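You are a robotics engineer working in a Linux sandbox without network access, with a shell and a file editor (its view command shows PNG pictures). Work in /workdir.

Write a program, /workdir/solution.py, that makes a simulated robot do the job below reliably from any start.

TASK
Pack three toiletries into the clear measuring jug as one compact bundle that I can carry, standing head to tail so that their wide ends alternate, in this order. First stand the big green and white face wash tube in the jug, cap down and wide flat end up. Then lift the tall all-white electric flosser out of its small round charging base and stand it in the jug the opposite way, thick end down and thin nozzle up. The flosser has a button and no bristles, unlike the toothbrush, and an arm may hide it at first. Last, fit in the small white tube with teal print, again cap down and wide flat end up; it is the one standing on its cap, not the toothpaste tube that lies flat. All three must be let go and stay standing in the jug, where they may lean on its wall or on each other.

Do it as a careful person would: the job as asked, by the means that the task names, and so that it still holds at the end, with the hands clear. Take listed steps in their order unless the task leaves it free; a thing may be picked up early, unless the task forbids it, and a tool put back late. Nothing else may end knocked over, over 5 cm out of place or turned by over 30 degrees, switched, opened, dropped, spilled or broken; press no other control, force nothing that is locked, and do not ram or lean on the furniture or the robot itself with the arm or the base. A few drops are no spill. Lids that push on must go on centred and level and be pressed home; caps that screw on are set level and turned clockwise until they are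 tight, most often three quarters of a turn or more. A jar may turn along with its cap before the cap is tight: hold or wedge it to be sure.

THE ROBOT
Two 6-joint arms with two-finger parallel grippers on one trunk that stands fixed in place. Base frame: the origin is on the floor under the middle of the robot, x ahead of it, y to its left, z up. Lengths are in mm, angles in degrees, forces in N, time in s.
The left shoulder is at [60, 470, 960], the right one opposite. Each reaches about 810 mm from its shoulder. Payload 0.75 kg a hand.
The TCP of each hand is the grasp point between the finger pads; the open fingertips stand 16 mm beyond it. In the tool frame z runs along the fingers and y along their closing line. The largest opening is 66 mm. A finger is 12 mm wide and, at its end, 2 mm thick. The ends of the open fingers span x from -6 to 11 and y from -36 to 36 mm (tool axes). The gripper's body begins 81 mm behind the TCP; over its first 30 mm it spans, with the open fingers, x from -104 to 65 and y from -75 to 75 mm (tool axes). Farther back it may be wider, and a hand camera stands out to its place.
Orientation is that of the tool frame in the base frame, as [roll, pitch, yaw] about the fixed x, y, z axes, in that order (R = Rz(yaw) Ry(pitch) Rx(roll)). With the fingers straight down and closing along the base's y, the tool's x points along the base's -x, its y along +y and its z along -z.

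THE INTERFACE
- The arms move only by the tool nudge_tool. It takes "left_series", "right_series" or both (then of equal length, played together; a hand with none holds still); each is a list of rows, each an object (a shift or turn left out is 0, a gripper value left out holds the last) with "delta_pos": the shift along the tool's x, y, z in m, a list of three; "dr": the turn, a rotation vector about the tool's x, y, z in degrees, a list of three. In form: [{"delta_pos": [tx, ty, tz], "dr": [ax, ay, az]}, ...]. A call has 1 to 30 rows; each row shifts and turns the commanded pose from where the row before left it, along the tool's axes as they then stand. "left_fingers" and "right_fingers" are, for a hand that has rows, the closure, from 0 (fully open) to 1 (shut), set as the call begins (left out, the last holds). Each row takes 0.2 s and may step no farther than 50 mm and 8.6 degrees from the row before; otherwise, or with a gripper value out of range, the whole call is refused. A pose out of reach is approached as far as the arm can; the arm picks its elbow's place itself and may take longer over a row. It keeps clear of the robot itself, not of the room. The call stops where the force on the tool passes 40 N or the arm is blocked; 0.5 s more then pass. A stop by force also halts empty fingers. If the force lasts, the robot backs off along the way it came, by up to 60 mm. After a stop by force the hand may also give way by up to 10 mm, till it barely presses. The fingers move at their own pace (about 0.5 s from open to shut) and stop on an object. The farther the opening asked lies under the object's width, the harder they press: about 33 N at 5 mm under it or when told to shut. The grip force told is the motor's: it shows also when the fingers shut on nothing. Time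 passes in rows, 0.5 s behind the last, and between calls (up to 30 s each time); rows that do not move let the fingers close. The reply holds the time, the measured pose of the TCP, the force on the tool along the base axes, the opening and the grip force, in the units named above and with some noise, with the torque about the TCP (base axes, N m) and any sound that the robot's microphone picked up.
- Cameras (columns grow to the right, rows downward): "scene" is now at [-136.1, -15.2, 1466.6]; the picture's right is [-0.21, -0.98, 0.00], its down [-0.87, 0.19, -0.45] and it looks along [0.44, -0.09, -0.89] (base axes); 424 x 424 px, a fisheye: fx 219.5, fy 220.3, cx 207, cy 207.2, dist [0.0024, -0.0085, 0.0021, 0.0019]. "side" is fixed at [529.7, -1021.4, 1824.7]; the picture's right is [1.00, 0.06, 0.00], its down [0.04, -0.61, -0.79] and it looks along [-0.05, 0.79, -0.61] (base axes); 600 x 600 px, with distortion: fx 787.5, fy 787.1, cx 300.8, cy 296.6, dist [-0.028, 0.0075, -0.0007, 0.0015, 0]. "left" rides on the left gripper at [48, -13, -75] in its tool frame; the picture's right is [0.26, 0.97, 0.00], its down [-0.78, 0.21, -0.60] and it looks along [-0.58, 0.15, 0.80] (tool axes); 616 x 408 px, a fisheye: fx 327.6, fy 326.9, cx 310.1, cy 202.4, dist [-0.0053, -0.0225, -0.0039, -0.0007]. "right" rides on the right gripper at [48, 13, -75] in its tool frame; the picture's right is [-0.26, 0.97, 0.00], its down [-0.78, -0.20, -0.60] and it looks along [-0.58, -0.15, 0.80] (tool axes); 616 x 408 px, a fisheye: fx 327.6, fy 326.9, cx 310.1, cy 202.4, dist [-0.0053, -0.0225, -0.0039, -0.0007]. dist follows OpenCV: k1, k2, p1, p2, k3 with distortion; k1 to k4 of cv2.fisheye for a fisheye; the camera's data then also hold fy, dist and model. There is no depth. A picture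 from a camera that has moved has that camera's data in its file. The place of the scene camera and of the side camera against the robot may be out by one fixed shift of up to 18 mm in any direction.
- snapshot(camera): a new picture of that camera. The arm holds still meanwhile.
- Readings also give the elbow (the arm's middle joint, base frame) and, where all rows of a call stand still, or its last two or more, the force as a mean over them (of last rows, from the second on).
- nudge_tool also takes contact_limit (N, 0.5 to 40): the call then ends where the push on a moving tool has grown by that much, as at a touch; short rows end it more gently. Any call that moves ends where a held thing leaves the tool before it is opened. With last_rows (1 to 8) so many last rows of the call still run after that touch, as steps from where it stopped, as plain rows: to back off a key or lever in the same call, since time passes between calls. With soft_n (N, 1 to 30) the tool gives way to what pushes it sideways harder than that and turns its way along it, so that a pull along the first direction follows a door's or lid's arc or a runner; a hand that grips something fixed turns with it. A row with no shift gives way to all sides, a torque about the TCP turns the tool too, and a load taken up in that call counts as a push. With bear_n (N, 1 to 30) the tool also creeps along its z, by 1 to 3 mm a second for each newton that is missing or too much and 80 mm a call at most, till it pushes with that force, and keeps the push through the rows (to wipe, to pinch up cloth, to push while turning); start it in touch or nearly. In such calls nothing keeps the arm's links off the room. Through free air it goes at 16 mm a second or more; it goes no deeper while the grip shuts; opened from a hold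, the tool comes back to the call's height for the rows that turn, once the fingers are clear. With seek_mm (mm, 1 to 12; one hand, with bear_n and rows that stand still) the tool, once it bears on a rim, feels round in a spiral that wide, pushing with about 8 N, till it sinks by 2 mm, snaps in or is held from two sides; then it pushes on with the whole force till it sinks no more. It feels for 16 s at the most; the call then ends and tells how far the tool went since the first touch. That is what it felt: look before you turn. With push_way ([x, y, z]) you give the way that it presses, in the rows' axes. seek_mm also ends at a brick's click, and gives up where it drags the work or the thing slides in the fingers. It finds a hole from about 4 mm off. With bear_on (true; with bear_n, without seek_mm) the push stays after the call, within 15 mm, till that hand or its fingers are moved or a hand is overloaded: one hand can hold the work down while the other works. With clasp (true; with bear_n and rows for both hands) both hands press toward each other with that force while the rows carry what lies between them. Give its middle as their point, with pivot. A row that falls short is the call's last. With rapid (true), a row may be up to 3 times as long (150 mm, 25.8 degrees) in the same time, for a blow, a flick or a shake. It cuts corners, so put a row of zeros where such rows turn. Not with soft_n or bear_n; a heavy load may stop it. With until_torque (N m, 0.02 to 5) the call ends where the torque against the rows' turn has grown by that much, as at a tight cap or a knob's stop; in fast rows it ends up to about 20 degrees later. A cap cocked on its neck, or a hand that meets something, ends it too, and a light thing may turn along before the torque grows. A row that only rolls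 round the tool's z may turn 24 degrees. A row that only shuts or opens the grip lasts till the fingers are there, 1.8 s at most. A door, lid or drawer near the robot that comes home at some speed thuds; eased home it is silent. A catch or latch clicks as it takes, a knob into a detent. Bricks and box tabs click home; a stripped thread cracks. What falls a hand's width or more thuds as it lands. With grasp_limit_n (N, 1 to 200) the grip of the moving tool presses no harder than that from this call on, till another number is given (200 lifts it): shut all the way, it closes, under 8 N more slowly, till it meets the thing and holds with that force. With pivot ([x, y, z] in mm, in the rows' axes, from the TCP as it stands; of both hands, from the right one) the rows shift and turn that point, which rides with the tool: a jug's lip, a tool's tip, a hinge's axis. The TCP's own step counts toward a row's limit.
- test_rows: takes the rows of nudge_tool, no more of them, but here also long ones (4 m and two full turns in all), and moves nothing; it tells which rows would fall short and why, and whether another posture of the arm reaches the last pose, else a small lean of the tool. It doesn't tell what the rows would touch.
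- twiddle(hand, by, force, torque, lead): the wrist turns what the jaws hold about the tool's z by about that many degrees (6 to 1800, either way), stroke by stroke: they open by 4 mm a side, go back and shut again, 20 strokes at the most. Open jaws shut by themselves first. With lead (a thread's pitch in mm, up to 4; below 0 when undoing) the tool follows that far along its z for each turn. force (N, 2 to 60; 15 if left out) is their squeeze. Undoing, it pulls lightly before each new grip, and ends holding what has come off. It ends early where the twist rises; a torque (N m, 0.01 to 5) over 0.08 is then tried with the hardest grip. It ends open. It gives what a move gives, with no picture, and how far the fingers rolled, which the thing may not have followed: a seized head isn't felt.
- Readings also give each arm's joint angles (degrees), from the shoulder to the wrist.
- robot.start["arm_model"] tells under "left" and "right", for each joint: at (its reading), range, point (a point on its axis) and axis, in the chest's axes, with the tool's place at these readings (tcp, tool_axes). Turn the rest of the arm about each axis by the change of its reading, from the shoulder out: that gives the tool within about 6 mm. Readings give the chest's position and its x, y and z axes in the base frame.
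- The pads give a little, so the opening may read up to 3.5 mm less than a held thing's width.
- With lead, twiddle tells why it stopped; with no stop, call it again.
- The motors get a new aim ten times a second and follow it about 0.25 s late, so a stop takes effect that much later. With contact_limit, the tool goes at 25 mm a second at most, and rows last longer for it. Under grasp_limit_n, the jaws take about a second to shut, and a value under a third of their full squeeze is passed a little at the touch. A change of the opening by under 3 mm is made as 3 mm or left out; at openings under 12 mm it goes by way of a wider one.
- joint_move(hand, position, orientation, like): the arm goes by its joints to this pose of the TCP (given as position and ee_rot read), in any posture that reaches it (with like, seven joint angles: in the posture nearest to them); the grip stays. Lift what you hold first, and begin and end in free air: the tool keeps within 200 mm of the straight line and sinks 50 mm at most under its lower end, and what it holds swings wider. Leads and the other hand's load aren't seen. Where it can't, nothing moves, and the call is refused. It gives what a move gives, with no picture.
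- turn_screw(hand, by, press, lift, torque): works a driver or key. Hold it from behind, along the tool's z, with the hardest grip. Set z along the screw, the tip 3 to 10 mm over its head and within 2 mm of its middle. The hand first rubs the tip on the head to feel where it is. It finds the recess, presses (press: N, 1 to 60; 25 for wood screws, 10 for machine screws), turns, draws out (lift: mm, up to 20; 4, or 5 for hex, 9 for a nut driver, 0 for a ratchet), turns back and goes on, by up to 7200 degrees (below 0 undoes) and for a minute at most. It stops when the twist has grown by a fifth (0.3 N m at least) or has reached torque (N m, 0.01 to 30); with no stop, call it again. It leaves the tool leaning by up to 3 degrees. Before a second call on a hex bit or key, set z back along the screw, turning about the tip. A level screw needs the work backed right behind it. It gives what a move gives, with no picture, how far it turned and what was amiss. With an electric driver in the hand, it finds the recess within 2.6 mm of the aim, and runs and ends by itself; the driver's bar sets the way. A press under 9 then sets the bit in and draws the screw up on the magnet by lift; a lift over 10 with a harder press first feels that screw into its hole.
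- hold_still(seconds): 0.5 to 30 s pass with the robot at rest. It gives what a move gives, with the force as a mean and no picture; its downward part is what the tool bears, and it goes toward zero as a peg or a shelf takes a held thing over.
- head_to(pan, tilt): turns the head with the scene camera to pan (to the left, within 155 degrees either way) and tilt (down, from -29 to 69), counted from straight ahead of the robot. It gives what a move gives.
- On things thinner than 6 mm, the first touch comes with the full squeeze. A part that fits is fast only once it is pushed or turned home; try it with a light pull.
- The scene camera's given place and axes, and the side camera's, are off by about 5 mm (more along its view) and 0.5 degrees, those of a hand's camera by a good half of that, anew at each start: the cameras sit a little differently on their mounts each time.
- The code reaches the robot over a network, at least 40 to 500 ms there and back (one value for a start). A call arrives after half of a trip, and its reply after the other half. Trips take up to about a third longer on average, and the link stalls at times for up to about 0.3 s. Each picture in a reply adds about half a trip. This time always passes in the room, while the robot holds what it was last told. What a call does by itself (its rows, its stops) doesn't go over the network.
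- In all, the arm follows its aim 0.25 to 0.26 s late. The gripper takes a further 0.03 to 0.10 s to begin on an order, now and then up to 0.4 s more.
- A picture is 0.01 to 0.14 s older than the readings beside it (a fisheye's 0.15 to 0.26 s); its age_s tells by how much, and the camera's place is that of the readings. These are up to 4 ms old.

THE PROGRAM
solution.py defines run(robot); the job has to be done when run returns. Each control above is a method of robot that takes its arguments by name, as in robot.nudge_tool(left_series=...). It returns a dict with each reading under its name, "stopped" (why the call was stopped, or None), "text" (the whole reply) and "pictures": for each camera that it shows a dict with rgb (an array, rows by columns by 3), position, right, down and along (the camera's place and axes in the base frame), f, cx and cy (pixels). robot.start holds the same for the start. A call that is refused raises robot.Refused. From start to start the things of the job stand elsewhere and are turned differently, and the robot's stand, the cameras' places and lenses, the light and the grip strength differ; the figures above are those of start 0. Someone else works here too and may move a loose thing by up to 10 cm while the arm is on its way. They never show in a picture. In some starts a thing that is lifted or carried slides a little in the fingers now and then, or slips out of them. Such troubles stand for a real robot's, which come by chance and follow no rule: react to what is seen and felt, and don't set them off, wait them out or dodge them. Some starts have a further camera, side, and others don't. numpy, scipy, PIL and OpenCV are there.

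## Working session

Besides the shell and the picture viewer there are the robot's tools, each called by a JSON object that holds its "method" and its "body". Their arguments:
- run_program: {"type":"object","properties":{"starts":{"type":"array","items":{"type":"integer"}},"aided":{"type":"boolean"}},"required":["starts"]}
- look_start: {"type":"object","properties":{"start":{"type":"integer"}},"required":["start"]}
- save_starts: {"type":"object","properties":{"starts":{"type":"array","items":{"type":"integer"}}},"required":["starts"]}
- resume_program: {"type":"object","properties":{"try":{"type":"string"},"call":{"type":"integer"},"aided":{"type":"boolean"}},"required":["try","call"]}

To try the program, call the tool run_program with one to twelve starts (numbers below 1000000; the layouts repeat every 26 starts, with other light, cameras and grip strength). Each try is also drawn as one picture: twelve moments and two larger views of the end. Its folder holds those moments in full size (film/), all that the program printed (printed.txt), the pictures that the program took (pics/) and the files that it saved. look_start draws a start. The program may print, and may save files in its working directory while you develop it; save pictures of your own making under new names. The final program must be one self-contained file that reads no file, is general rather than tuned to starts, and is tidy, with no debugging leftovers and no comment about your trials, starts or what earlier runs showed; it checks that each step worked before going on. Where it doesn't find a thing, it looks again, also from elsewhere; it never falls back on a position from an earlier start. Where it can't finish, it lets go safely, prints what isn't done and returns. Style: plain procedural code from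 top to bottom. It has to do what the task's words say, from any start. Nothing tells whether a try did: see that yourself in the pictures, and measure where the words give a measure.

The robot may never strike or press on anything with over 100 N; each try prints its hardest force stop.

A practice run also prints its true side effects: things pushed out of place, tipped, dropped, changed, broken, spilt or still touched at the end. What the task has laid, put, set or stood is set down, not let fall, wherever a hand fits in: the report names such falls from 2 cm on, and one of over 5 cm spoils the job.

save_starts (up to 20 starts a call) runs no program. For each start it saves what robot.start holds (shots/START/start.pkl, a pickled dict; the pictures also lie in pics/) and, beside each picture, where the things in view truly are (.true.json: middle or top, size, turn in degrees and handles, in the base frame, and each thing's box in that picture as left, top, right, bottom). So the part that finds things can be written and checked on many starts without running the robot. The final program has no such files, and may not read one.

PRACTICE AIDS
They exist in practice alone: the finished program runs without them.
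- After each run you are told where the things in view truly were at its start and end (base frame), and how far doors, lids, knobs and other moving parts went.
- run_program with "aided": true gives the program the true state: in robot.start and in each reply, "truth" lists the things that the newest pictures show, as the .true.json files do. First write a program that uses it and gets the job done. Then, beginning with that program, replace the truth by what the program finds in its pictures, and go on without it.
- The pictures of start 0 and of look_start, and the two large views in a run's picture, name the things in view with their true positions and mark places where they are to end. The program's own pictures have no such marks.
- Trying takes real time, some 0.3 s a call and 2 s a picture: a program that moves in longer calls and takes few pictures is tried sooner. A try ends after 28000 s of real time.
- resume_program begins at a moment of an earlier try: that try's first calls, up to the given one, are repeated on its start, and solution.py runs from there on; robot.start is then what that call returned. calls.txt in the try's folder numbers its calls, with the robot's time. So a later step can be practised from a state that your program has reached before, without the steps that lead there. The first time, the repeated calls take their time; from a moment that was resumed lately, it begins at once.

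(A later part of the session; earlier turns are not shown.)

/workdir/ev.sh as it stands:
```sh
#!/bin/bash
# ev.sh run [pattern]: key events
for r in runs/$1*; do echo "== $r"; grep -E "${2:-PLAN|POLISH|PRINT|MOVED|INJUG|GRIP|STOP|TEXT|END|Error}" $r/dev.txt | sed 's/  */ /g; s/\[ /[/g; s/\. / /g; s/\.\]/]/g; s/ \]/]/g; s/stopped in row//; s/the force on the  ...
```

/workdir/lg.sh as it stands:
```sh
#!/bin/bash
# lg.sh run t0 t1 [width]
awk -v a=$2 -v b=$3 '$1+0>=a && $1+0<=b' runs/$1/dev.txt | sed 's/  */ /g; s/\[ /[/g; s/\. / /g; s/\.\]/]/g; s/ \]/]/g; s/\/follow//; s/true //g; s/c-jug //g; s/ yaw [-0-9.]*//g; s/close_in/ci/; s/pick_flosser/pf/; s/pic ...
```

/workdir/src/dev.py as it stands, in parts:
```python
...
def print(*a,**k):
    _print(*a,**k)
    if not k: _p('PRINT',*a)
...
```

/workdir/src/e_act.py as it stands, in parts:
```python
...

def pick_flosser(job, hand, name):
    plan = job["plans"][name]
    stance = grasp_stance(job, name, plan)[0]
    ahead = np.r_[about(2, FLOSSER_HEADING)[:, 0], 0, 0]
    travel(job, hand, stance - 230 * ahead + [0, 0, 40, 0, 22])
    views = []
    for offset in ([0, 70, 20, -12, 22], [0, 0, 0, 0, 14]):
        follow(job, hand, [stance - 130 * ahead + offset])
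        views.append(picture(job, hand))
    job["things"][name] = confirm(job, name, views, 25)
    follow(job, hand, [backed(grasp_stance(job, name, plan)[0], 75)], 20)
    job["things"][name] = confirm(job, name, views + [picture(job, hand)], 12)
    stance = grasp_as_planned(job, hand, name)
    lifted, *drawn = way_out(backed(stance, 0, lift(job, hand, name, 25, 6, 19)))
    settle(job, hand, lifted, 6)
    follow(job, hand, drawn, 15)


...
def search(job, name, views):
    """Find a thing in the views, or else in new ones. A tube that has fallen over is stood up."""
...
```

{"method": "run_program", "body": {"starts": [8,11,12,13,14,15], "aided": true}}

```text
start 8: the program ran to its end; ended at 539 s after 182 calls; force stops 0; side effects: none; picture: runs/022_start8/film.png
truly, at the start (base frame, mm): face wash tube middle [369.0, 102.0, 970.0], turned -163.0 degrees; jug top [434.0, -80.0, 904.0], turned -80.0 degrees; power flosser middle [728.0, 366.0, 1036.0], turned -78.0 degrees; muscle gel tube middle [310.0, -62.0, 956.0], turned -128.0 degrees; measuring jug middle [437.0, -94.0, 972.0], turned -80.0 degrees; hairbrush middle [394.0, 222.0, 930.0], turned -7.0 degrees; white face cloth middle [429.0, 241.0, 907.0], its own corners [[286.0, 148.0, 905.0], [290.0, 152.0, 910.0], [589.0, 186.0, 908.0], [586.0, 189.0, 903.0]], 50% lying open; box clasp middle [552.0, -2.0, 944.0], turned to -0.0 degrees (shut 0.0, open 80.0); bandage box middle [578.0, -170.0, 951.0], turned -90.0 degrees; wrapped bandage middle [583.0, -169.0, 944.0], its own corners [[541.0, -154.0, 902.0], [541.0, -184.0, 902.0], [612.0, -184.0, 996.0], [612.0, -154.0, 996.0]], 68% lying open; wrapped bandage middle [589.0, -171.0, 949.0], its own corners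 [[552.0, -156.0, 902.0], [552.0, -186.0, 902.0], [615.0, -186.0, 1004.0], [615.0, -156.0, 1004.0]], 60% lying open; wrapped bandage middle [595.0, -169.0, 954.0], its own corners [[564.0, -154.0, 902.0], [564.0, -184.0, 902.0], [617.0, -184.0, 1010.0], [617.0, -154.0, 1010.0]], 49% lying open; wrapped bandage middle [599.0, -171.0, 957.0], its own corners [[572.0, -156.0, 902.0], [572.0, -186.0, 902.0], [618.0, -186.0, 1014.0], [618.0, -156.0, 1014.0]], 45% lying open; mirror light knob middle [631.0, 242.0, 955.0], turned to 0.0 degrees (shut 0.0, open 90.0); lighted mirror head middle [677.0, 229.0, 1282.0], turned to 29.6 degrees (shut -10.0, open 32.0); tub lid middle [657.0, -54.0, 1038.0], turned -72.0 degrees
truly, at the end (base frame, mm): face wash tube middle [421.0, -94.0, 974.0], turned 122.0 degrees; jug top [438.0, -83.0, 904.0], turned -85.0 degrees; power flosser middle [451.0, -59.0, 1023.0], turned -113.0 degrees; muscle gel tube middle [472.0, -85.0, 960.0], turned -138.0 degrees; white face cloth middle [429.0, 241.0, 907.0], its own corners [[286.0, 148.0, 905.0], [290.0, 152.0, 910.0], [589.0, 186.0, 908.0], [586.0, 189.0, 903.0]], 50% lying open; hairbrush middle [394.0, 222.0, 930.0], turned -7.0 degrees; measuring jug middle [440.0, -98.0, 972.0], turned -85.0 degrees
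truly, parts that move: box clasp turns from 0 (shut) to 80 (open) degrees: -0 at the start, -0 to -0 on the way, -0 at the end; mirror light knob turns from 0 (shut) to 90 (open) degrees: 0 at the start, 0 to 0 on the way, 0 at the end; lighted mirror head turns from -10 (shut) to 32 (open) degrees: 29.6 at the start, 29.6 to 29.6 on the way, 29.6 at the end; jewelry box lid turns from 0 (shut) to 92 (open) degrees: -0 at the start, -0 to -0 on the way, -0 at the end; top vanity drawer slides from 0 (shut) to 380 (open) mm: 0 at the start, 0 to 0 on the way, 0 at the end; soap pump slides from 0 (shut) to 12 (open) mm: -0 at the start, -0 to -0 on the way, -0 at the end; flosser button slides from 0 (shut) to 2 (open) mm: -0 at the start, -0 to -0 on the way, -0 at the end; corner tap lever turns from 0 (shut) to 24 (open) degrees: -0 at the start, -0 to -0 on the way, -0 at the end
Setback with the flosser: it has slid in the fingers
All three stand in the jug.

start 11: the program ran to its end; ended at 346 s after 131 calls; force stops 0; side effects: none; picture: runs/022_start11/film.png
truly, at the start (base frame, mm): face wash tube middle [341.0, 101.0, 970.0], turned -164.0 degrees; jug top [428.0, -49.0, 904.0], turned -80.0 degrees; power flosser middle [728.0, 366.0, 1036.0], turned -78.0 degrees; muscle gel tube middle [298.0, -61.0, 956.0], turned -146.0 degrees; hairbrush middle [394.0, 222.0, 930.0], turned -7.0 degrees; white face cloth middle [429.0, 241.0, 907.0], its own corners [[286.0, 148.0, 905.0], [290.0, 152.0, 910.0], [589.0, 186.0, 908.0], [586.0, 189.0, 903.0]], 50% lying open; measuring jug middle [430.0, -63.0, 972.0], turned -80.0 degrees; box clasp middle [552.0, -2.0, 944.0], turned to -0.0 degrees (shut 0.0, open 80.0); main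 tap lever middle [701.0, -534.0, 1010.0], turned to -0.0 degrees (shut 0.0, open 24.0); lighted mirror head middle [677.0, 229.0, 1282.0], turned to 29.6 degrees (shut -10.0, open 32.0); tall pad jar lid middle [734.0, -440.0, 1081.0], turned -90.0 degrees; mirror light knob middle [631.0, 242.0, 955.0], turned to 0.0 degrees (shut 0.0, open 90.0)
truly, at the end (base frame, mm): face wash tube middle [447.0, -64.0, 974.0], turned 112.0 degrees; jug top [428.0, -49.0, 904.0], turned -80.0 degrees; power flosser middle [424.0, -21.0, 1023.0], turned -145.0 degrees; muscle gel tube middle [405.0, -66.0, 960.0], turned -155.0 degrees; white face cloth middle [429.0, 241.0, 907.0], its own corners [[286.0, 148.0, 905.0], [290.0, 152.0, 910.0], [589.0, 186.0, 908.0], [586.0, 189.0, 903.0]], 50% lying open; hairbrush middle [394.0, 222.0, 930.0], turned -7.0 degrees
truly, parts that move: box clasp turns from 0 (shut) to 80 (open) degrees: -0 at the start, -0 to -0 on the way, -0 at the end; main tap lever turns from 0 (shut) to 24 (open) degrees: -0 at the start, -0 to -0 on the way, -0 at the end; lighted mirror head turns from -10 (shut) to 32 (open) degrees: 29.6 at the start, 29.6 to 29.6 on the way, 29.6 at the end; mirror light knob turns from 0 (shut) to 90 (open) degrees: 0 at the start, 0 to 0 on the way, 0 at the end; top vanity drawer slides from 0 (shut) to 380 (open) mm: 0 at the start, 0 to 0 on the way, 0 at the end; jewelry box lid turns from 0 (shut) to 92 (open) degrees: -0 at the start, -0 to -0 on the way, -0 at the end; flosser button slides from 0 (shut) to 2 (open) mm: -0 at the start, -0 to -0 on the way, -0 at the end; soap pump slides from 0 (shut) to 12 (open) mm: -0 at the start, -0 to -0 on the way, -0 at the end
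All three stand in the jug.

start 12: the program ran to its end; ended at 732 s after 239 calls; force stops 0; side effects: none; picture: runs/022_start12/film.png
truly, at the start (base frame, mm): face wash tube middle [366.0, -24.0, 970.0], turned -154.0 degrees; jug top [317.0, -152.0, 904.0], turned -98.0 degrees; power flosser middle [728.0, 266.0, 1036.0], turned -78.0 degrees; muscle gel tube middle [421.0, -303.0, 956.0], turned 38.0 degrees; measuring jug middle [315.0, -166.0, 972.0], turned -98.0 degrees; hairbrush middle [394.0, 122.0, 930.0], turned -7.0 degrees; white face cloth middle [429.0, 141.0, 907.0], its own corners [[286.0, 48.0, 905.0], [290.0, 52.0, 910.0], [589.0, 86.0, 908.0], [586.0, 89.0, 903.0]], 50% lying open; box clasp middle [552.0, -102.0, 944.0], turned to -0.0 degrees (shut 0.0, open 80.0); bandage box middle [578.0, -270.0, 951.0], turned -90.0 degrees; wrapped bandage middle [583.0, -269.0, 944.0], its own corners [[541.0, -254.0, 902.0], [541.0, -284.0, 902.0], [612.0, -284.0, 996.0], [612.0, -254.0, 996.0]], 68% lying open; wrapped bandage middle [589.0, -271.0, 949.0], its own corners [[552.0, -256.0, 902.0], [552.0, -286.0, 902.0], [615.0, -286.0, 1004.0], [615.0, -256.0, 1004.0]], 60% lying open; wrapped bandage middle [595.0, -269.0, 954.0], its own corners [[564.0, -254.0, 902.0], [564.0, -284.0, 902.0], [617.0, -284.0, 1010.0], [617.0, -254.0, 1010.0]], 49% lying open; wrapped bandage middle [599.0, -271.0, 957.0], its own corners [[572.0, -256.0, 902.0], [572.0, -286.0, 902.0], [618.0, -286.0, 1014.0], [618.0, -256.0, 1014.0]], 45% lying open; tub lid middle [657.0, -154.0, 1038.0], turned -72.0 degrees; body butter tub middle [657.0, -154.0, 1012.0], turned -72.0 degrees; jewelry box lid middle [634.0, -101.0, 973.0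], turned to -0.0 degrees (shut 0.0, open 92.0)
truly, at the end (base frame, mm): face wash tube middle [323.0, -175.0, 974.0], turned 156.0 degrees; jug top [317.0, -152.0, 904.0], turned -98.0 degrees; power flosser middle [306.0, -127.0, 1023.0], turned -123.0 degrees; muscle gel tube middle [344.0, -148.0, 960.0], turned 91.0 degrees; measuring jug middle [315.0, -166.0, 972.0], turned -98.0 degrees; flosser button middle [293.0, -119.0, 1026.0], slid to -0.0 (shut 0.0, open 2.0); bandage box middle [578.0, -270.0, 951.0], turned -90.0 degrees; wrapped bandage middle [583.0, -269.0, 944.0], its own corners [[541.0, -254.0, 902.0], [541.0, -284.0, 902.0], [612.0, -284.0, 996.0], [612.0, -254.0, 996.0]], 68% lying open; wrapped bandage middle [589.0, -271.0, 949.0], its own corners [[552.0, -256.0, 902.0], [552.0, -286.0, 902.0], [615.0, -286.0, 1004.0], [615.0, -256.0, 1004.0]], 60% lying open; wrapped bandage middle [595.0, -269.0, 954.0], its own corners [[564.0, -254.0, 902.0], [564.0, -284.0, 902.0], [617.0, -284.0, 1010.0], [617.0, -254.0, 1010.0]], 49% lying open; wrapped bandage middle [599.0, -271.0, 957.0], its own corners [[572.0, -256.0, 902.0], [572.0, -286.0, 902.0], [618.0, -286.0, 1014.0], [618.0, -256.0, 1014.0]], 45% lying open; white face cloth middle [429.0, 141.0, 907.0], its own corners [[286.0, 48.0, 905.0], [290.0, 52.0, 910.0], [589.0, 86.0, 908.0], [586.0, 89.0, 903.0]], 50% lying open
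truly, parts that move: box clasp turns from 0 (shut) to 80 (open) degrees: -0 at the start, -0 to -0 on the way, -0 at the end; jewelry box lid turns from 0 (shut) to 92 (open) degrees: -0 at the start, -0 to -0 on the way, -0 at the end; mirror light knob turns from 0 (shut) to 90 (open) degrees: 0 at the start, 0 to 0 on the way, 0 at the end; lighted mirror head turns from -10 (shut) to 32 (open) degrees: 29.6 at the start, 29.6 to 29.6 on the way, 29.6 at the end; top vanity drawer slides from 0 (shut) to 380 (open) mm: 0 at the start, 0 to 0 on the way, 0 at the end; soap pump slides from 0 (shut) to 12 (open) mm: -0 at the start, -0 to -0 on the way, -0 at the end; corner tap lever turns from 0 (shut) to 24 (open) degrees: -0 at the start, -0 to -0 on the way, -0 at the end; flosser button slides from 0 (shut) to 2 (open) mm: -0 at the start, -0 to -0 on the way, -0 at the end
Setback with the flosser: the flosser is no longer where it was
Setback with the flosser: the flosser is no longer where it was
Setback with the flosser: the flosser is no longer where it was
All three stand in the jug.

start 13: the program ran to its end; ended at 576 s after 206 calls; force stops 0; side effects: charger tipped; charger was pushed out of place; picture: runs/022_start13/film.png
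truly, at the start (base frame, mm): face wash tube middle [361.0, 103.0, 970.0], turned 89.0 degrees; jug top [410.0, -40.0, 904.0], turned 0.0 degrees; power flosser middle [728.0, 366.0, 1036.0], turned -78.0 degrees; muscle gel tube middle [338.0, -154.0, 956.0], turned -97.0 degrees; hairbrush middle [394.0, 222.0, 930.0], turned -7.0 degrees; white face cloth middle [429.0, 241.0, 907.0], its own corners [[286.0, 148.0, 905.0], [290.0, 152.0, 910.0], [589.0, 186.0, 908.0], [586.0, 189.0, 903.0]], 50% lying open; measuring jug middle [425.0, -40.0, 972.0], turned 0.0 degrees; mirror light knob middle [631.0, 242.0, 955.0], turned to 0.0 degrees (shut 0.0, open 90.0); lighted mirror head middle [677.0, 229.0, 1282.0], turned to 29.6 degrees (shut -10.0, open 32.0); main tap lever middle [701.0, -534.0, 1010.0], turned to -0.0 degrees (shut 0.0, open 24.0); lighted make-up mirror middle [677.0, 229.0, 1096.0], turned -95.0 degrees; tall pad jar lid middle [734.0, -440.0, 1081.0], turned -90.0 degrees; jewelry box lid middle [634.0, -1.0, 973.0], turned to -0.0 degrees (shut 0.0, open 92.0)
truly, at the end (base frame, mm): face wash tube middle [393.0, -61.0, 974.0], turned 115.0 degrees; jug top [412.0, -44.0, 904.0], turned 2.0 degrees; power flosser middle [409.0, -12.0, 1023.0], turned -161.0 degrees; muscle gel tube middle [437.0, -43.0, 960.0], turned 64.0 degrees; white face cloth middle [429.0, 241.0, 907.0], its own corners [[286.0, 148.0, 905.0], [290.0, 152.0, 910.0], [589.0, 186.0, 908.0], [586.0, 189.0, 903.0]], 50% lying open; hairbrush middle [394.0, 222.0, 930.0], turned -7.0 degrees
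truly, parts that move: mirror light knob turns from 0 (shut) to 90 (open) degrees: 0 at the start, 0 to 0 on the way, 0 at the end; lighted mirror head turns from -10 (shut) to 32 (open) degrees: 29.6 at the start, 29.6 to 29.6 on the way, 29.6 at the end; main tap lever turns from 0 (shut) to 24 (open) degrees: -0 at the start, -0 to -0 on the way, -0 at the end; jewelry box lid turns from 0 (shut) to 92 (open) degrees: -0 at the start, -0 to -0 on the way, -0 at the end; top vanity drawer slides from 0 (shut) to 380 (open) mm: 0 at the start, 0 to 0 on the way, 0 at the end; box clasp turns from 0 (shut) to 80 (open) degrees: -0 at the start, -0 to -0 on the way, -0 at the end; flosser button slides from 0 (shut) to 2 (open) mm: -0 at the start, -0 to -0 on the way, -0 at the end; soap pump slides from 0 (shut) to 12 (open) mm: -0 at the start, -0 to -0 on the way, -0 at the end
Setback with the flosser: the flosser is no longer where it was
Setback with the flosser: the flosser is no longer where it was
All three stand in the jug.

start 14: the program ran to its end; ended at 357 s after 133 calls; force stops 0; side effects: none; picture: runs/022_start14/film.png
truly, at the start (base frame, mm): face wash tube middle [418.0, 77.0, 970.0], turned 161.0 degrees; jug top [452.0, -54.0, 904.0], turned 11.0 degrees; power flosser middle [778.0, 366.0, 1036.0], turned -78.0 degrees; muscle gel tube middle [474.0, -235.0, 956.0], turned 97.0 degrees; measuring jug middle [466.0, -51.0, 972.0], turned 11.0 degrees; hairbrush middle [444.0, 222.0, 930.0], turned -7.0 degrees; white face cloth middle [479.0, 240.0, 907.0], its own corners [[336.0, 148.0, 905.0], [340.0, 152.0, 910.0], [639.0, 186.0, 908.0], [636.0, 189.0, 903.0]], 50% lying open; box clasp middle [602.0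, -2.0, 944.0], turned to -0.0 degrees (shut 0.0, open 80.0); bandage box middle [628.0, -170.0, 951.0], turned -90.0 degrees; wrapped bandage middle [633.0, -169.0, 944.0], its own corners [[591.0, -154.0, 902.0], [591.0, -184.0, 902.0], [662.0, -184.0, 996.0], [662.0, -154.0, 996.0]], 68% lying open; wrapped bandage middle [639.0, -171.0, 949.0], its own corners [[602.0, -156.0, 902.0], [602.0, -186.0, 902.0], [665.0, -186.0, 1004.0], [665.0, -156.0, 1004.0]], 60% lying open; wrapped bandage middle [645.0, -169.0, 954.0], its own corners [[614.0, -154.0, 902.0], [614.0, -184.0, 902.0], [667.0, -184.0, 1010.0], [667.0, -154.0, 1010.0]], 49% lying open; wrapped bandage middle [649.0, -171.0, 957.0], its own corners [[622.0, -156.0, 902.0], [622.0, -186.0, 902.0], [668.0, -186.0, 1014.0], [668.0, -156.0, 1014.0]], 45% lying open
truly, at the end (base frame, mm): face wash tube middle [439.0, -78.0, 974.0], turned 111.0 degrees; jug top [452.0, -57.0, 904.0], turned 14.0 degrees; power flosser middle [443.0, -28.0, 1023.0], turned -138.0 degrees; muscle gel tube middle [483.0, -54.0, 960.0], turned 67.0 degrees; white face cloth middle [479.0, 240.0, 907.0], its own corners [[336.0, 148.0, 905.0], [340.0, 152.0, 910.0], [639.0, 186.0, 908.0], [636.0, 189.0, 903.0]], 50% lying open; hairbrush middle [444.0, 222.0, 930.0], turned -7.0 degrees
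truly, parts that move: box clasp turns from 0 (shut) to 80 (open) degrees: -0 at the start, -0 to -0 on the way, -0 at the end; top vanity drawer slides from 0 (shut) to 380 (open) mm: 0 at the start, 0 to 0 on the way, 0 at the end; mirror light knob turns from 0 (shut) to 90 (open) degrees: 0 at the start, 0 to 0 on the way, 0 at the end; lighted mirror head turns from -10 (shut) to 32 (open) degrees: 29.6 at the start, 29.6 to 29.6 on the way, 29.6 at the end; flosser button slides from 0 (shut) to 2 (open) mm: -0 at the start, -0 to -0 on the way, -0 at the end; soap pump slides from 0 (shut) to 12 (open) mm: -0 at the start, -0 to -0 on the way, -0 at the end; corner tap lever turns from 0 (shut) to 24 (open) degrees: -0 at the start, -0 to -0 on the way, -0 at the end; white mirror head turns from -15 (shut) to 35 (open) degrees: 17.1 at the start, 17.1 to 17.1 on the way, 17.1 at the end
All three stand in the jug.

start 15: the program ran to its end; ended at 372 s after 129 calls; force stops 0; side effects: none; picture: runs/022_start15/film.png
truly, at the start (base frame, mm): face wash tube middle [360.0, 26.0, 970.0], turned 179.0 degrees; jug top [415.0, -113.0, 904.0], turned -178.0 degrees; power flosser middle [728.0, 316.0, 1036.0], turned -78.0 degrees; muscle gel tube middle [389.0, -312.0, 956.0], turned 128.0 degrees; measuring jug middle [400.0, -113.0, 972.0], turned -178.0 degrees; hairbrush middle [394.0, 172.0, 930.0], turned -7.0 degrees; white face cloth middle [429.0, 191.0, 907.0], its own corners [[286.0, 98.0, 905.0], [290.0, 102.0, 910.0], [589.0, 136.0, 908.0], [586.0, 139.0, 903.0]], 50% lying open; box clasp middle [552.0, -52.0, 944.0], turned to -0.0 degrees (shut 0.0, open 80.0); bandage box middle [578.0, -220.0, 951.0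], turned -90.0 degrees; wrapped bandage middle [583.0, -219.0, 944.0], its own corners [[541.0, -204.0, 902.0], [541.0, -234.0, 902.0], [612.0, -234.0, 996.0], [612.0, -204.0, 996.0]], 68% lying open; wrapped bandage middle [589.0, -221.0, 949.0], its own corners [[552.0, -206.0, 902.0], [552.0, -236.0, 902.0], [615.0, -236.0, 1004.0], [615.0, -206.0, 1004.0]], 60% lying open; wrapped bandage middle [595.0, -219.0, 954.0], its own corners [[564.0, -204.0, 902.0], [564.0, -234.0, 902.0], [617.0, -234.0, 1010.0], [617.0, -204.0, 1010.0]], 49% lying open; wrapped bandage middle [599.0, -221.0, 957.0], its own corners [[572.0, -206.0, 902.0], [572.0, -236.0, 902.0], [618.0, -236.0, 1014.0], [618.0, -206.0, 1014.0]], 45% lying open; wrapped bandage middle [602.0, -219.0, 958.0], its own corners [[579.0, -204.0, 902.0], [579.0, -234.0, 902.0], [619.0, -234.0, 1017.0], [619.0, -204.0, 1017.0]], 42% lying open; tub lid middle [657.0, -104.0, 1038.0], turned -72.0 degrees; mirror light knob middle [631.0, 192.0, 955.0], turned to 0.0 degrees (shut 0.0, open 90.0)
truly, at the end (base frame, mm): face wash tube middle [392.0, -122.0, 974.0], turned -95.0 degrees; jug top [415.0, -113.0, 904.0], turned -178.0 degrees; power flosser middle [420.0, -83.0, 1023.0], turned -130.0 degrees; muscle gel tube middle [433.0, -130.0, 960.0], turned 60.0 degrees; white face cloth middle [429.0, 191.0, 907.0], its own corners [[286.0, 98.0, 905.0], [290.0, 102.0, 910.0], [589.0, 136.0, 908.0], [586.0, 139.0, 903.0]], 50% lying open; hairbrush middle [394.0, 172.0, 930.0], turned -7.0 degrees; measuring jug middle [400.0, -113.0, 972.0], turned -178.0 degrees; flosser button middle [409.0, -73.0, 1026.0], slid to -0.0 (shut 0.0, open 2.0)
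truly, parts that move: box clasp turns from 0 (shut) to 80 (open) degrees: -0 at the start, -0 to -0 on the way, -0 at the end; mirror light knob turns from 0 (shut) to 90 (open) degrees: 0 at the start, 0 to 0 on the way, 0 at the end; lighted mirror head turns from -10 (shut) to 32 (open) degrees: 29.6 at the start, 29.6 to 29.6 on the way, 29.6 at the end; jewelry box lid turns from 0 (shut) to 92 (open) degrees: -0 at the start, -0 to -0 on the way, -0 at the end; top vanity drawer slides from 0 (shut) to 380 (open) mm: 0 at the start, 0 to 0 on the way, 0 at the end; flosser button slides from 0 (shut) to 2 (open) mm: -0 at the start, -0 to -0 on the way, -0 at the end; soap pump slides from 0 (shut) to 12 (open) mm: -0 at the start, -0 to -0 on the way, -0 at the end; corner tap lever turns from 0 (shut) to 24 (open) degrees: -0 at the start, -0 to -0 on the way, -0 at the end
All three stand in the jug.
```

```bash
cd /workdir; ./ev.sh 022_start13 'PRINT|MOVED|GRIP flos|STOP|TEXT|END|Error|FIND flos|CAL|CONFIRM flos'; ./ev.sh 022_start12 'PRINT|MOVED|STOP|TEXT|END|Error|FIND flos|CAL|CONFIRM flos';  ./ev.sh 022_start8 'PRINT|MOVED|GRIP flos|STOP|TEXT|END|Error|FIND flos|CAL|CONFIRM flos'
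```

```text
== runs/022_start13
 65.0 CAL True 900.5 [-0.4 -0 0.6 2.5 0.5 0.1 -0 -0.3 0 -2.9 0.1 1.5] [0 -0 0.4 -1.5 1.8 -0.7 0.4 -0.1 -0 -0.4 1.4 -0.1]
 65.0 FIND flosser True [726 359 917] 0.56 err [-1.9 -6.8] 78
 187.2 CONFIRM flosser [-4.1 1.4 0] 0.56 err [-6.1 -5.4] 78
 189.8 PRINT Setback with the flosser: the flosser is no longer where it was
 280.2 FIND flosser True [725 360 917] 0.59 err [-3.4 -5.9] 78
 308.8 CONFIRM flosser [-2.6 0.4 0] 0.55 err [-6 -5.6] 78
 311.5 PRINT Setback with the flosser: the flosser is no longer where it was
 401.7 FIND flosser True [724 360 917] 0.63 err [-4.1 -6.5] 78
 429.8 CONFIRM flosser [-0.8 0.3 0] 0.57 err [-4.9 -6.2] 78
 432.5 CONFIRM flosser [-0.5 0.2 0] 0.35 err [-5.4 -6] 78
 443.0 GRIP flosser [-0.2 0 182.6 23.6] -> [-1.9 0.2 180.1 24.6] 0.21
 448.4 MOVED flosser base cord [770 210 999] -> [702 249 1012] None None
 454.4 GRIP flosser [-1.9 0.2 205.3 24.6] -> [2.7 -1 215.7 19.9] 0.51 0.39
 462.4 GRIP flosser [2.7 -1 215.7 19.9] -> [1.6 -0.8 216.6 19.9] 0.45 0.41
 469.8 GRIP flosser [1.6 -0.8 216.6 19.9] -> [1.1 -0.7 216.6 20] 0.32 0.38
 475.6 MOVED power flosser [403 -12 1023] -> [407 -8 1023] -162.0 0
 554.5 MOVED face wash tube [394 -56 975] -> [393 -61 974] 115.0 0
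 554.5 MOVED jug [410 -40 904] -> [412 -44 904] 2.0 None
 554.5 MOVED power flosser [407 -8 1023] -> [409 -11 1023] -161.0 1
 554.5 MOVED muscle gel tube [435 -44 970] -> [437 -43 960] 64.0 0
 575.9 PRINT All three stand in the jug.
 575.9 END real 573
== runs/022_start12
 71.5 CAL True 900.1 [-1.1 0.2 -0.1 4.1 -1.2 -1.2 -0.1 -0.3 0 2.5 -2.6 -2.9] [0.6 0.2 -0.5 -2.8 -0.4 0.1 -0.1 -0.1 -0.1 4.7 2.9 0.9]
 71.5 FIND flosser True [732 260 917] 0.53 err [3.8 -5.9] 78
 199.9 CONFIRM flosser [-0.9 0.4 0] 0.59 err [2.9 -5.4] 78
 202.9 PRINT Setback with the flosser: the flosser is no longer where it was
 297.6 FIND flosser True [733 260 917] 0.61 err [5.5 -5.7] 78
 327.6 CONFIRM flosser [-3.1 0.3 0] 0.56 err [2.4 -5.4] 78
 330.7 PRINT Setback with the flosser: the flosser is no longer where it was
 425.6 FIND flosser True [730 261 917] 0.57 err [2.2 -5.3] 78
 455.6 CONFIRM flosser [0.3 -0.2 0] 0.59 err [2.5 -5.5] 78
 458.6 PRINT Setback with the flosser: the flosser is no longer where it was
 552.8 FIND flosser True [732 260 917] 0.57 err [3.5 -5.9] 78
 583.0 CONFIRM flosser [-1.1 0.6 0] 0.57 err [2.5 -5.3] 78
 586.1 CONFIRM flosser [0.3 -0.1 0] 0.40 err [2.7 -5.4] 78
 634.9 MOVED power flosser [307 -128 1027] -> [305 -127 1023] -123.0 0
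 708.8 MOVED power flosser [305 -127 1023] -> [302 -125 1023] -123.0 2
 708.8 MOVED muscle gel tube [343 -146 981] -> [345 -148 960] 91.0 1
 711.5 MOVED power flosser [302 -125 1023] -> [306 -127 1023] -123.0 0
 731.7 PRINT All three stand in the jug.
 731.7 END real 683
== runs/022_start8
 77.8 CAL True 903.6 [0.5 -0.4 -0 -0.9 -1.4 4.8 0 0.1 -0.3 2.8 -0.6 2.9] [0.4 -0.2 -0.1 -1.3 -0.9 -2.6 0.2 -0.2 -0.1 -3.8 1.8 1.2]
 77.8 FIND flosser True [732 364 921] 0.54 err [3.8 -1.7] 78
 172.2 MOVED face wash tube [421 -97 984] -> [422 -95 974] 111.0 0
 209.1 CONFIRM flosser [0 0.4 0] 0.63 err [3.8 -1.3] 78
 212.4 CONFIRM flosser [-0.6 0.3 0] 0.50 err [3.2 -1] 78
 224.1 GRIP flosser [-0.3 0 263.6 22.6] -> [-0.3 0 263.6 22.6] 0.03
 228.1 MOVED power flosser [726 364 1059] -> [723 366 1037] -91.0 2
 230.8 MOVED power flosser [723 366 1037] -> [728 366 1036] -91.0 0
 230.8 PRINT Setback with the flosser: it has slid in the fingers
 335.0 FIND flosser True [732 365 921] 0.57 err [3.9 -1.4] -89
 365.5 CONFIRM flosser [1 0 0] 0.64 err [4.9 -1.4] -89
 368.8 CONFIRM flosser [-0.5 0.4 0] 0.45 err [4.4 -1] -89
 379.8 GRIP flosser [0.3 -0 183.9 22.9] -> [-1 -1.2 182 21.4] 0.51
 394.8 GRIP flosser [-1 -1.2 182 21.4] -> [0.6 -0.2 182.3 23.5] 0.47 0.42
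 402.7 GRIP flosser [0.6 -0.2 182.3 23.5] -> [-0.3 -0.1 181.9 22.9] 0.44 0.46
 411.4 GRIP flosser [-0.3 -0.1 181.9 22.9] -> [0.6 0.1 182.5 22.8] 0.22 0.45
 502.2 MOVED face wash tube [422 -95 974] -> [419 -98 976] 117.0 3
 502.2 MOVED power flosser [444 -54 1023] -> [448 -57 1025] -107.0 2
 502.2 MOVED muscle gel tube [464 -84 975] -> [470 -81 961] -132.0 2
 505.5 MOVED face wash tube [419 -98 976] -> [421 -94 974] 122.0 0
 505.5 MOVED jug [434 -80 904] -> [438 -83 904] -85.0 None
 505.5 MOVED power flosser [448 -57 1025] -> [451 -59 1023] -113.0 0
 505.5 MOVED muscle gel tube [470 -81 961] -> [472 -85 960] -138.0 0
 539.1 PRINT All three stand in the jug.
 539.1 END real 524
```

```bash
cd /workdir && grep -E "pick_flosser|withdraw|PRINT" runs/022_start13/dev.txt | sed 's/  */ /g; s/\[ /[/g; s/\. / /g; s/\.\]/]/g; s/ \]/]/g; s/pick_flosser/pf/' | cut -c1-190
```

```text
 181.7 pf/travel l [500 414 1144 -13 45] e [-2 3 3] [0 -0 0] F [-12 -0 -7] op 65.8 q [96 5 49 -11] 
 184.3 pf l [598 458 1120 -25 45] e [-1 -0 -1] [-0 0 0] F [-16 -2 -8] op 65.8 q [75 24 56 -39] 
 184.3 pf PHOTO 23 l
 187.2 pf l [597 391 1106 -13 37] e [-2 2 4] [-0 -1 0] F [17 0 2] op 65.8 q [90 7 31 -12] 
 187.2 pf PHOTO 24 l
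 189.8 pf l [657 378 1128 -13 23] e [3 2 -3] [-0 0 -0] F [-15 2 -3] op 65.8 q [83 14 18 -19] 
 189.8 pf PHOTO 25 l
 189.8 PRINT Setback with the flosser: the flosser is no longer where it was
 195.4 withdraw l [432 429 1229 -13 23] e [-1 -1 6] [0 -1 -0] F [11 -2 6] op 65.8 q [109 17 36 -21] 
 200.7 withdraw/travel l [281 448 1181 -1 65] e [1 -2 1] [0 -0 1] F [4 -0 -5] op 65.8 q [102 -6 89 7] 
 205.9 withdraw/travel r [279 -450 1181 0 65] e [-1 -0 1] [-0 -0 -0] F [-5 0 -10] op 66.0 q [102 -2 88 8] 
 303.3 pf/travel l [502 412 1142 -13 45] e [2 0 1] [-0 -0 0] F [-11 1 -5] op 65.8 q [96 5 48 -11] 
 305.9 pf l [600 461 1121 -25 45] e [2 2 -1] [-0 0 -0] F [-16 -3 -8] op 65.8 q [75 24 56 -39] 
 305.9 pf PHOTO 37 l
 308.8 pf l [599 392 1104 -13 36] e [2 2 2] [-0 -0 0] F [19 -0 4] op 65.8 q [90 7 30 -12] 
 308.8 pf PHOTO 38 l
 311.5 pf l [653 376 1128 -13 23] e [-2 0 -2] [-0 0 0] F [-14 2 -3] op 65.8 q [84 14 17 -19] 
 311.5 pf PHOTO 39 l
 311.5 PRINT Setback with the flosser: the flosser is no longer where it was
 317.1 withdraw l [428 426 1225 -13 23] e [-1 -2 2] [1 -0 -0] F [7 -3 -3] op 65.8 q [110 18 36 -22] 
 322.3 withdraw/travel l [281 448 1180 0 64] e [1 -2 -0] [0 -1 -0] F [4 2 -7] op 65.8 q [102 -6 89 8] 
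 327.6 withdraw/travel r [277 -450 1180 0 65] e [-3 -0 -0] [0 -0 -0] F [-5 1 -11] op 66.0 q [103 -2 88 8] 
 424.3 pf/travel l [502 412 1141 -13 46] e [2 0 -1] [-0 0 -0] F [-12 1 -6] op 65.8 q [96 4 49 -10] 
 427.0 pf l [600 458 1121 -25 45] e [3 -1 -0] [-0 0 0] F [-17 -3 -8] op 65.8 q [74 24 56 -39] 
 427.0 pf PHOTO 51 l
 429.8 pf l [596 390 1108 -13 37] e [-2 1 6] [0 -1 0] F [16 -0 2] op 65.8 q [90 7 32 -13] 
 429.8 pf PHOTO 52 l
 432.5 pf l [654 376 1131 -13 23] e [-2 1 0] [-0 0 0] F [-16 2 -3] op 65.8 q [83 14 18 -19] 
 432.5 pf PHOTO 53 l
 434.2 pf/grasp_as_planned/grasp l fingers 44 -> 43.7 0.0
 440.2 pf/grasp_as_planned/grasp l fingers 0 -> 6.2 24.8
 443.0 pf/lift l [721 360 1128 -13 23] e [-1 -0 3] [-0 -0 -0] F [3 0 -9] op 6.2 q [62 7 24 -11] mine [318.8 405.1] 945 0 | flos [317 407] foot 917 tilt 1
 443.0 pf/lift PHOTO 54 l
 448.4 pf l [500 412 1194 -13 24] e [2 -0 -1] [0 -0 -0] F [15 -3 3] op 4.4 q [106 16 27 -20] mine [100.2 455.9] 1014 1 | flos [86 460] foot 979 tilt 4
 570.2 give_up/withdraw/travel l [281 450 1179 -0 65] e [1 -0 -1] [0 0 0] F [2 0 -6] op 66.0 q [102 -6 90 7] 
 575.9 give_up/withdraw/travel r [278 -449 1184 -0 65] e [-2 1 4] [-0 -0 0] F [6 3 9] op 66.0 q [101 -2 89 9] 
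 575.9 PRINT All three stand in the jug.
```

```bash
cd /workdir && OMP_NUM_THREADS=1 python3 show.py 022_start13 24 25 53 54 -d; ./lg.sh 022_start13 432 456 230; ./lg.sh 022_start8 212 232 230
```

```text
 432.5 pf l [654 376 1131 -13 23] e [-2 1 0] [-0 0 0] F [-16 2 -3] op 65.8 q [83 14 18 -19] 
 432.5 pf PHOTO 53 l
 432.5 CONFIRM flosser [-0.5 0.2 0] 0.35 err [-5.4 -6] 78
 434.2 pf/grasp_as_planned/grasp l fingers 44 -> 43.7 0.0
 436.3 osser/grasp_as_planned/grasp l [689 367 1115 -13 24] e [-2 -0 -0] [-0 0 -0] F [-19 3 -6] op 43.7 q [75 12 18 -15] 
 438.5 osser/grasp_as_planned/grasp l [722 360 1100 -13 24] e [-0 0 -1] [-0 0 -0] F [-20 3 -5] op 43.7 q [66 10 20 -14] 
 440.2 pf/grasp_as_planned/grasp l fingers 0 -> 6.2 24.8
 443.0 pf/lift l [721 360 1128 -13 23] e [-1 -0 3] [-0 -0 -0] F [3 0 -9] op 6.2 q [62 7 24 -11] mine [318.8 405.1] 945 0 | flos [317 407] foot 917 tilt 1
 443.0 pf/lift PHOTO 54 l
 443.0 GRIP flosser [-0.2 0 182.6 23.6] -> [-1.9 0.2 180.1 24.6] 0.21
 448.4 MOVED flosser base cord [770 210 999] -> [702 249 1012] None None
 448.4 pf l [500 412 1194 -13 24] e [2 -0 -1] [0 -0 -0] F [15 -3 3] op 4.4 q [106 16 27 -20] mine [100.2 455.9] 1014 1 | flos [86 460] foot 979 tilt 4
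 454.4 pi/travel l [413 -20 1287 -41 25] e [2 -4 -2] [0 1 0] F [-6 13 -10] op 4.4 q [32 -22 60 18] mine [11.3 24] 1081 1 | flos [1 33] foot 1071 tilt 6
 454.4 pi/grip_views PHOTO 55 r
 454.4 pi/grip_views PHOTO 56 l
 454.4 CONFIRM jug [0.4 -2.3 0] 0.34 err [-6.9 -7.2] 4
 454.4 GRIP flosser [-1.9 0.2 205.3 24.6] -> [2.7 -1 215.7 19.9] 0.51 0.39
 212.4 pf l [665 379 1134 -13 23] e [1 -1 1] [-0 -0 -0] F [-16 1 -3] op 65.4 q [81 20 20 -25] 
 212.4 pf PHOTO 25 l
 212.4 CONFIRM flosser [-0.6 0.3 0] 0.50 err [3.2 -1] 78
 214.9 pf/grasp_as_planned/grasp l fingers 44 -> 44.4 0.0
 217.2 osser/grasp_as_planned/grasp l [700 372 1117 -13 22] e [0 -0 -1] [-0 -0 -0] F [-20 1 -6] op 44.4 q [73 18 20 -23] 
 219.5 osser/grasp_as_planned/grasp l [731 366 1103 -13 23] e [-1 1 -2] [-0 0 0] F [-23 3 -6] op 44.4 q [65 15 22 -20] 
 220.9 pf/grasp_as_planned/grasp l fingers 0 -> 10.8 26.2
 224.1 pf/lift l [730 363 1127 -13 23] e [-1 -3 -1] [1 0 0] F [2 -1 -10] op 5.0 q [60 14 27 -19] mine [292.8 444] 941 0 | flos [293 443] foot 938 tilt 1
 224.1 pf/lift PHOTO 26 l
 224.1 GRIP flosser [-0.3 0 263.6 22.6] -> [-0.3 0 263.6 22.6] 0.03
 226.6 pf/lift/let_down l [730 363 1129 -13 23] e [-1 0 2] [-0 0 -0] F [-2 0 -12] op 5.0 q [59 13 27 -18] mine [291.2 444.4] 861 0 | flos [292 444] foot 940 tilt 1
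 228.1 MOVED power flosser [726 364 1059] -> [723 366 1037] -91.0 2
 228.1 pf/lift/let_down l fingers 35 -> 35.2 0.0
 230.8 MOVED power flosser [723 366 1037] -> [728 366 1036] -91.0 0
 230.8 pf/lift/let_down l [675 378 1157 -13 22] e [-1 2 2] [0 -0 -0] F [22 -3 6] op 35.2 q [74 17 25 -22] 
 230.8 PRINT Setback with the flosser: it has slid in the fingers
```

View /workdir/v/show.png

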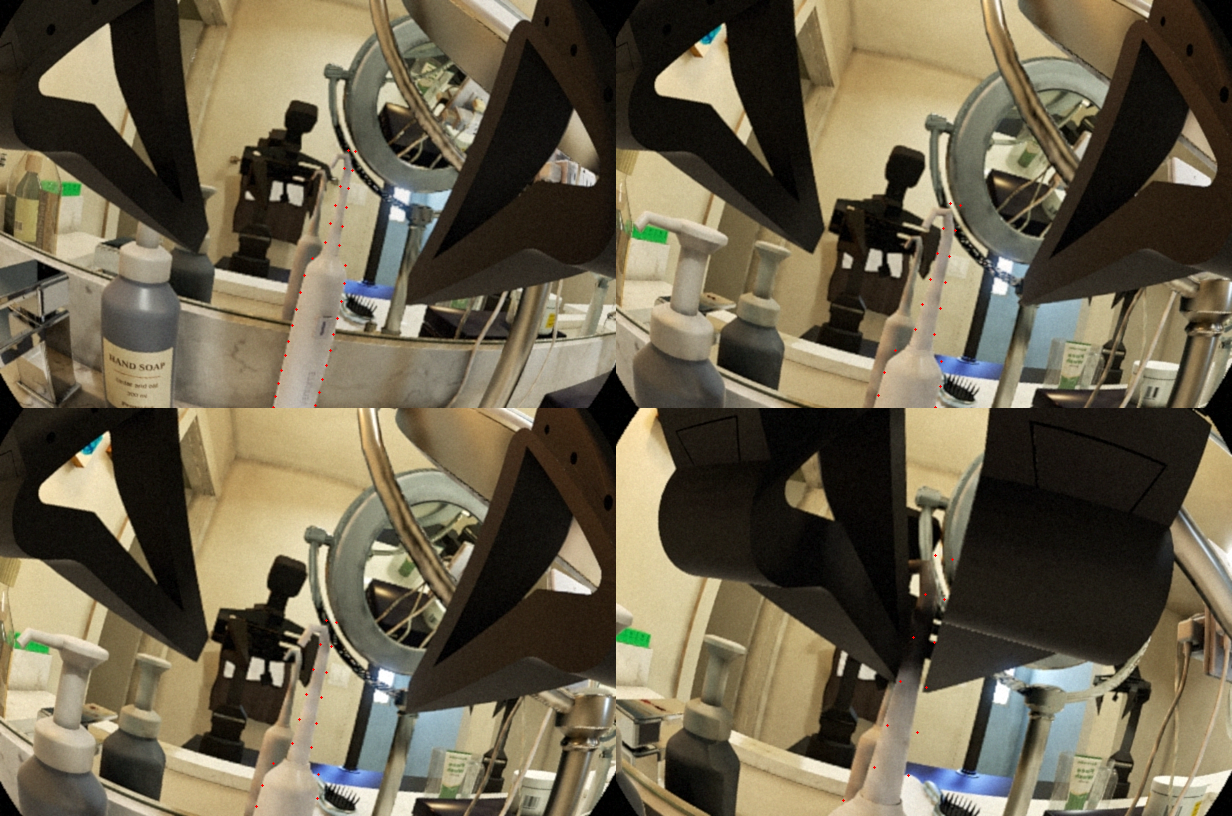

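```bash
cd /workdir && for r in runs/017* runs/019* runs/02*; do [ -f $r/dev.txt ] || continue; echo -n "${r#runs/}: "; python3 - $r <<'EOF'
import sys,re
L=open(sys.argv[1]+'/dev.txt').read().split('\n');o=''
for l in L:
    m=re.search(r'pick_flosser.* fingers 0 -> ([\d.]+) ([\d.]+)',l)
    if m: o+=f' ## close {m[1]}/{m[2]}'
    m=re.search(r'^\s*([\d.]+) (\S+) .* op ([\d.]+) .*mine \[.*?\] (\d+) (\d+) \| flos .* foot (\d+) tilt (\d+)',l)
    if m and ('flosser' in m[2] or 'travel' in m[2]): o+=f' | {m[2].split("/")[-1][-6:]} op{m[3]} d{int(m[4])-int(m[6])} f{m[6]}'
    m=re.search(r'GRIP flosser \[.*?\] -> \[\s*\S+\s+\S+\s+(\S+).*?\] (\S+)$',l)
    if m: o+=f' G{m[1]} {m[2]}'
print(o[:420])
EOF
done
```

```text
017_start0: 
017_start10:  ## close 6.6/33.0 | losser op6.3 d-1 f933 | settle op6.3 d-1 f939 | losser op6.3 d-1 f1012 | travel op6.3 d21 f1061 G184.8 0.48 G184.1 0.57 G184.1 0.53
017_start23:  ## close 4.0/33.6 | losser op4.0 d0 f939 | losser op4.0 d0 f1011 | travel op4.0 d1 f1067 G182.8 0.47 G187.1 0.38 G187.2 0.42
017_start9:  ## close 6.1/23.8 | losser op4.9 d23 f917 | losser op4.9 d25 f991 | travel op4.9 d24 f1045 G211.4 0.51 G210.8 0.51 G211.5 0.45
019_start10:  ## close 6.6/32.8 | take op6.6 d0 f941 G182.8 0.36 | losser op6.6 d2 f1005 | travel op6.6 d4 f1068 G185.5 0.48 G183.9 0.54 G181.8 0.46
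019_start16:  ## close 4.8/26.2 | take op4.5 d15 f924 G186.1 0.27 | settle op4.5 d13 f930 | losser op4.5 d13 f1003 | travel op4.5 d16 f1053 G196.2 0.48 G196.5 0.53 G197.7 0.46
019_start2:  ## close 6.7/33.2 | take op6.7 d0 f939 G182. 0.38 | losser op6.7 d0 f1011 | travel op6.7 d6 f1068 G181.6 0.42 G180.9 0.50 G179.9 0.29
019_start22:  ## close 6.7/27.2 | take op6.7 d0 f939 G183.6 0.39 | losser op6.7 d1 f1010 | travel op6.7 d7 f1063 G186.8 0.48 G187.2 0.56 G189.2 0.50
019_start4:  ## close 5.0/33.3 | take op5.0 d0 f938 G181.9 0.26 | losser op5.0 d1 f1013 | travel op5.0 d3 f1066 G181.8 0.46 G182.2 0.52 G181.6 0.52
019_start9:  ## close 6.3/24.4 | take op6.3 d-1 f938 G186.2 0.42 | settle op6.3 d-1 f940 | losser op4.7 d32 f980 | travel op4.0 d29 f1042 G189.4 0.35 G218. 0.44 G220.5 0.33
020_start19:  ## close 6.6/23.3 | lift op6.6 d0 f939 G184.6 0.42 | losser op6.6 d-1 f1015 | travel op6.6 d1 f1084 G184.5 0.43 G184.4 0.53 G185.6 0.37
020_start5:  ## close 4.4/33.4 | lift op4.4 d0 f938 G182.3 0.36 | losser op4.4 d1 f934 | travel op4.2 d33 f1061 | travel op4.2 d-8 f1101 G179.8 0.47 G181.8 0.44 G180. 0.51
020_start7:  ## close 6.3/33.6 | lift op6.3 d0 f936 G184. 0.32 | settle op6.3 d-1 f939 | losser op6.3 d0 f1014 | travel op6.3 d0 f1094 G183. 0.46 G181.2 0.57 G182.5 0.34
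020_start9:  ## close 4.5/24.5 | lift op4.5 d-1 f938 G185.2 0.51 | settle op4.5 d-2 f944 | losser op4.5 d-2 f1007 | travel op4.5 d-1 f1102 G184.9 0.55 G185.9 0.44 G183.7 0.39
021_start0:  ## close 6.4/32.9 | lift op6.4 d0 f937 G182.1 0.41 | losser op6.4 d1 f1012 | travel op6.4 d-1 f1103
022_start11:  ## close 6.4/32.8 | lift op6.4 d0 f939 G187.2 0.51 | settle op6.4 d-6 f945 | losser op6.4 d-4 f1015 | travel op6.4 d1 f1098
022_start12:  ## close 6.7/24.9 | lift op6.7 d0 f939 G185.4 0.47 | settle op6.7 d-3 f946 | losser op6.7 d-3 f1016 | travel op6.7 d0 f1095
022_start13:  ## close 6.2/24.8 | lift op6.2 d28 f917 G180.1 0.21 | losser op4.4 d35 f979 | travel op4.4 d10 f1071
022_start14:  ## close 4.8/31.5 | lift op4.8 d0 f938 G182.4 0.33 | losser op4.8 d1 f1014 | travel op4.8 d-1 f1086
022_start15:  ## close 6.7/27.8 | lift op6.7 d0 f940 G183.7 0.40 | losser op6.7 d-1 f1014 | travel op6.7 d1 f1092
022_start8:  ## close 10.8/26.2 | lift op5.0 d3 f938 G263.6 0.03 | t_down op5.0 d-79 f940 ## close 4.8/26.1 | lift op4.8 d0 f935 G182. 0.51 | settle op4.8 d2 f942 | losser op4.8 d-1 f1013 | travel op4.8 d3 f1095
```

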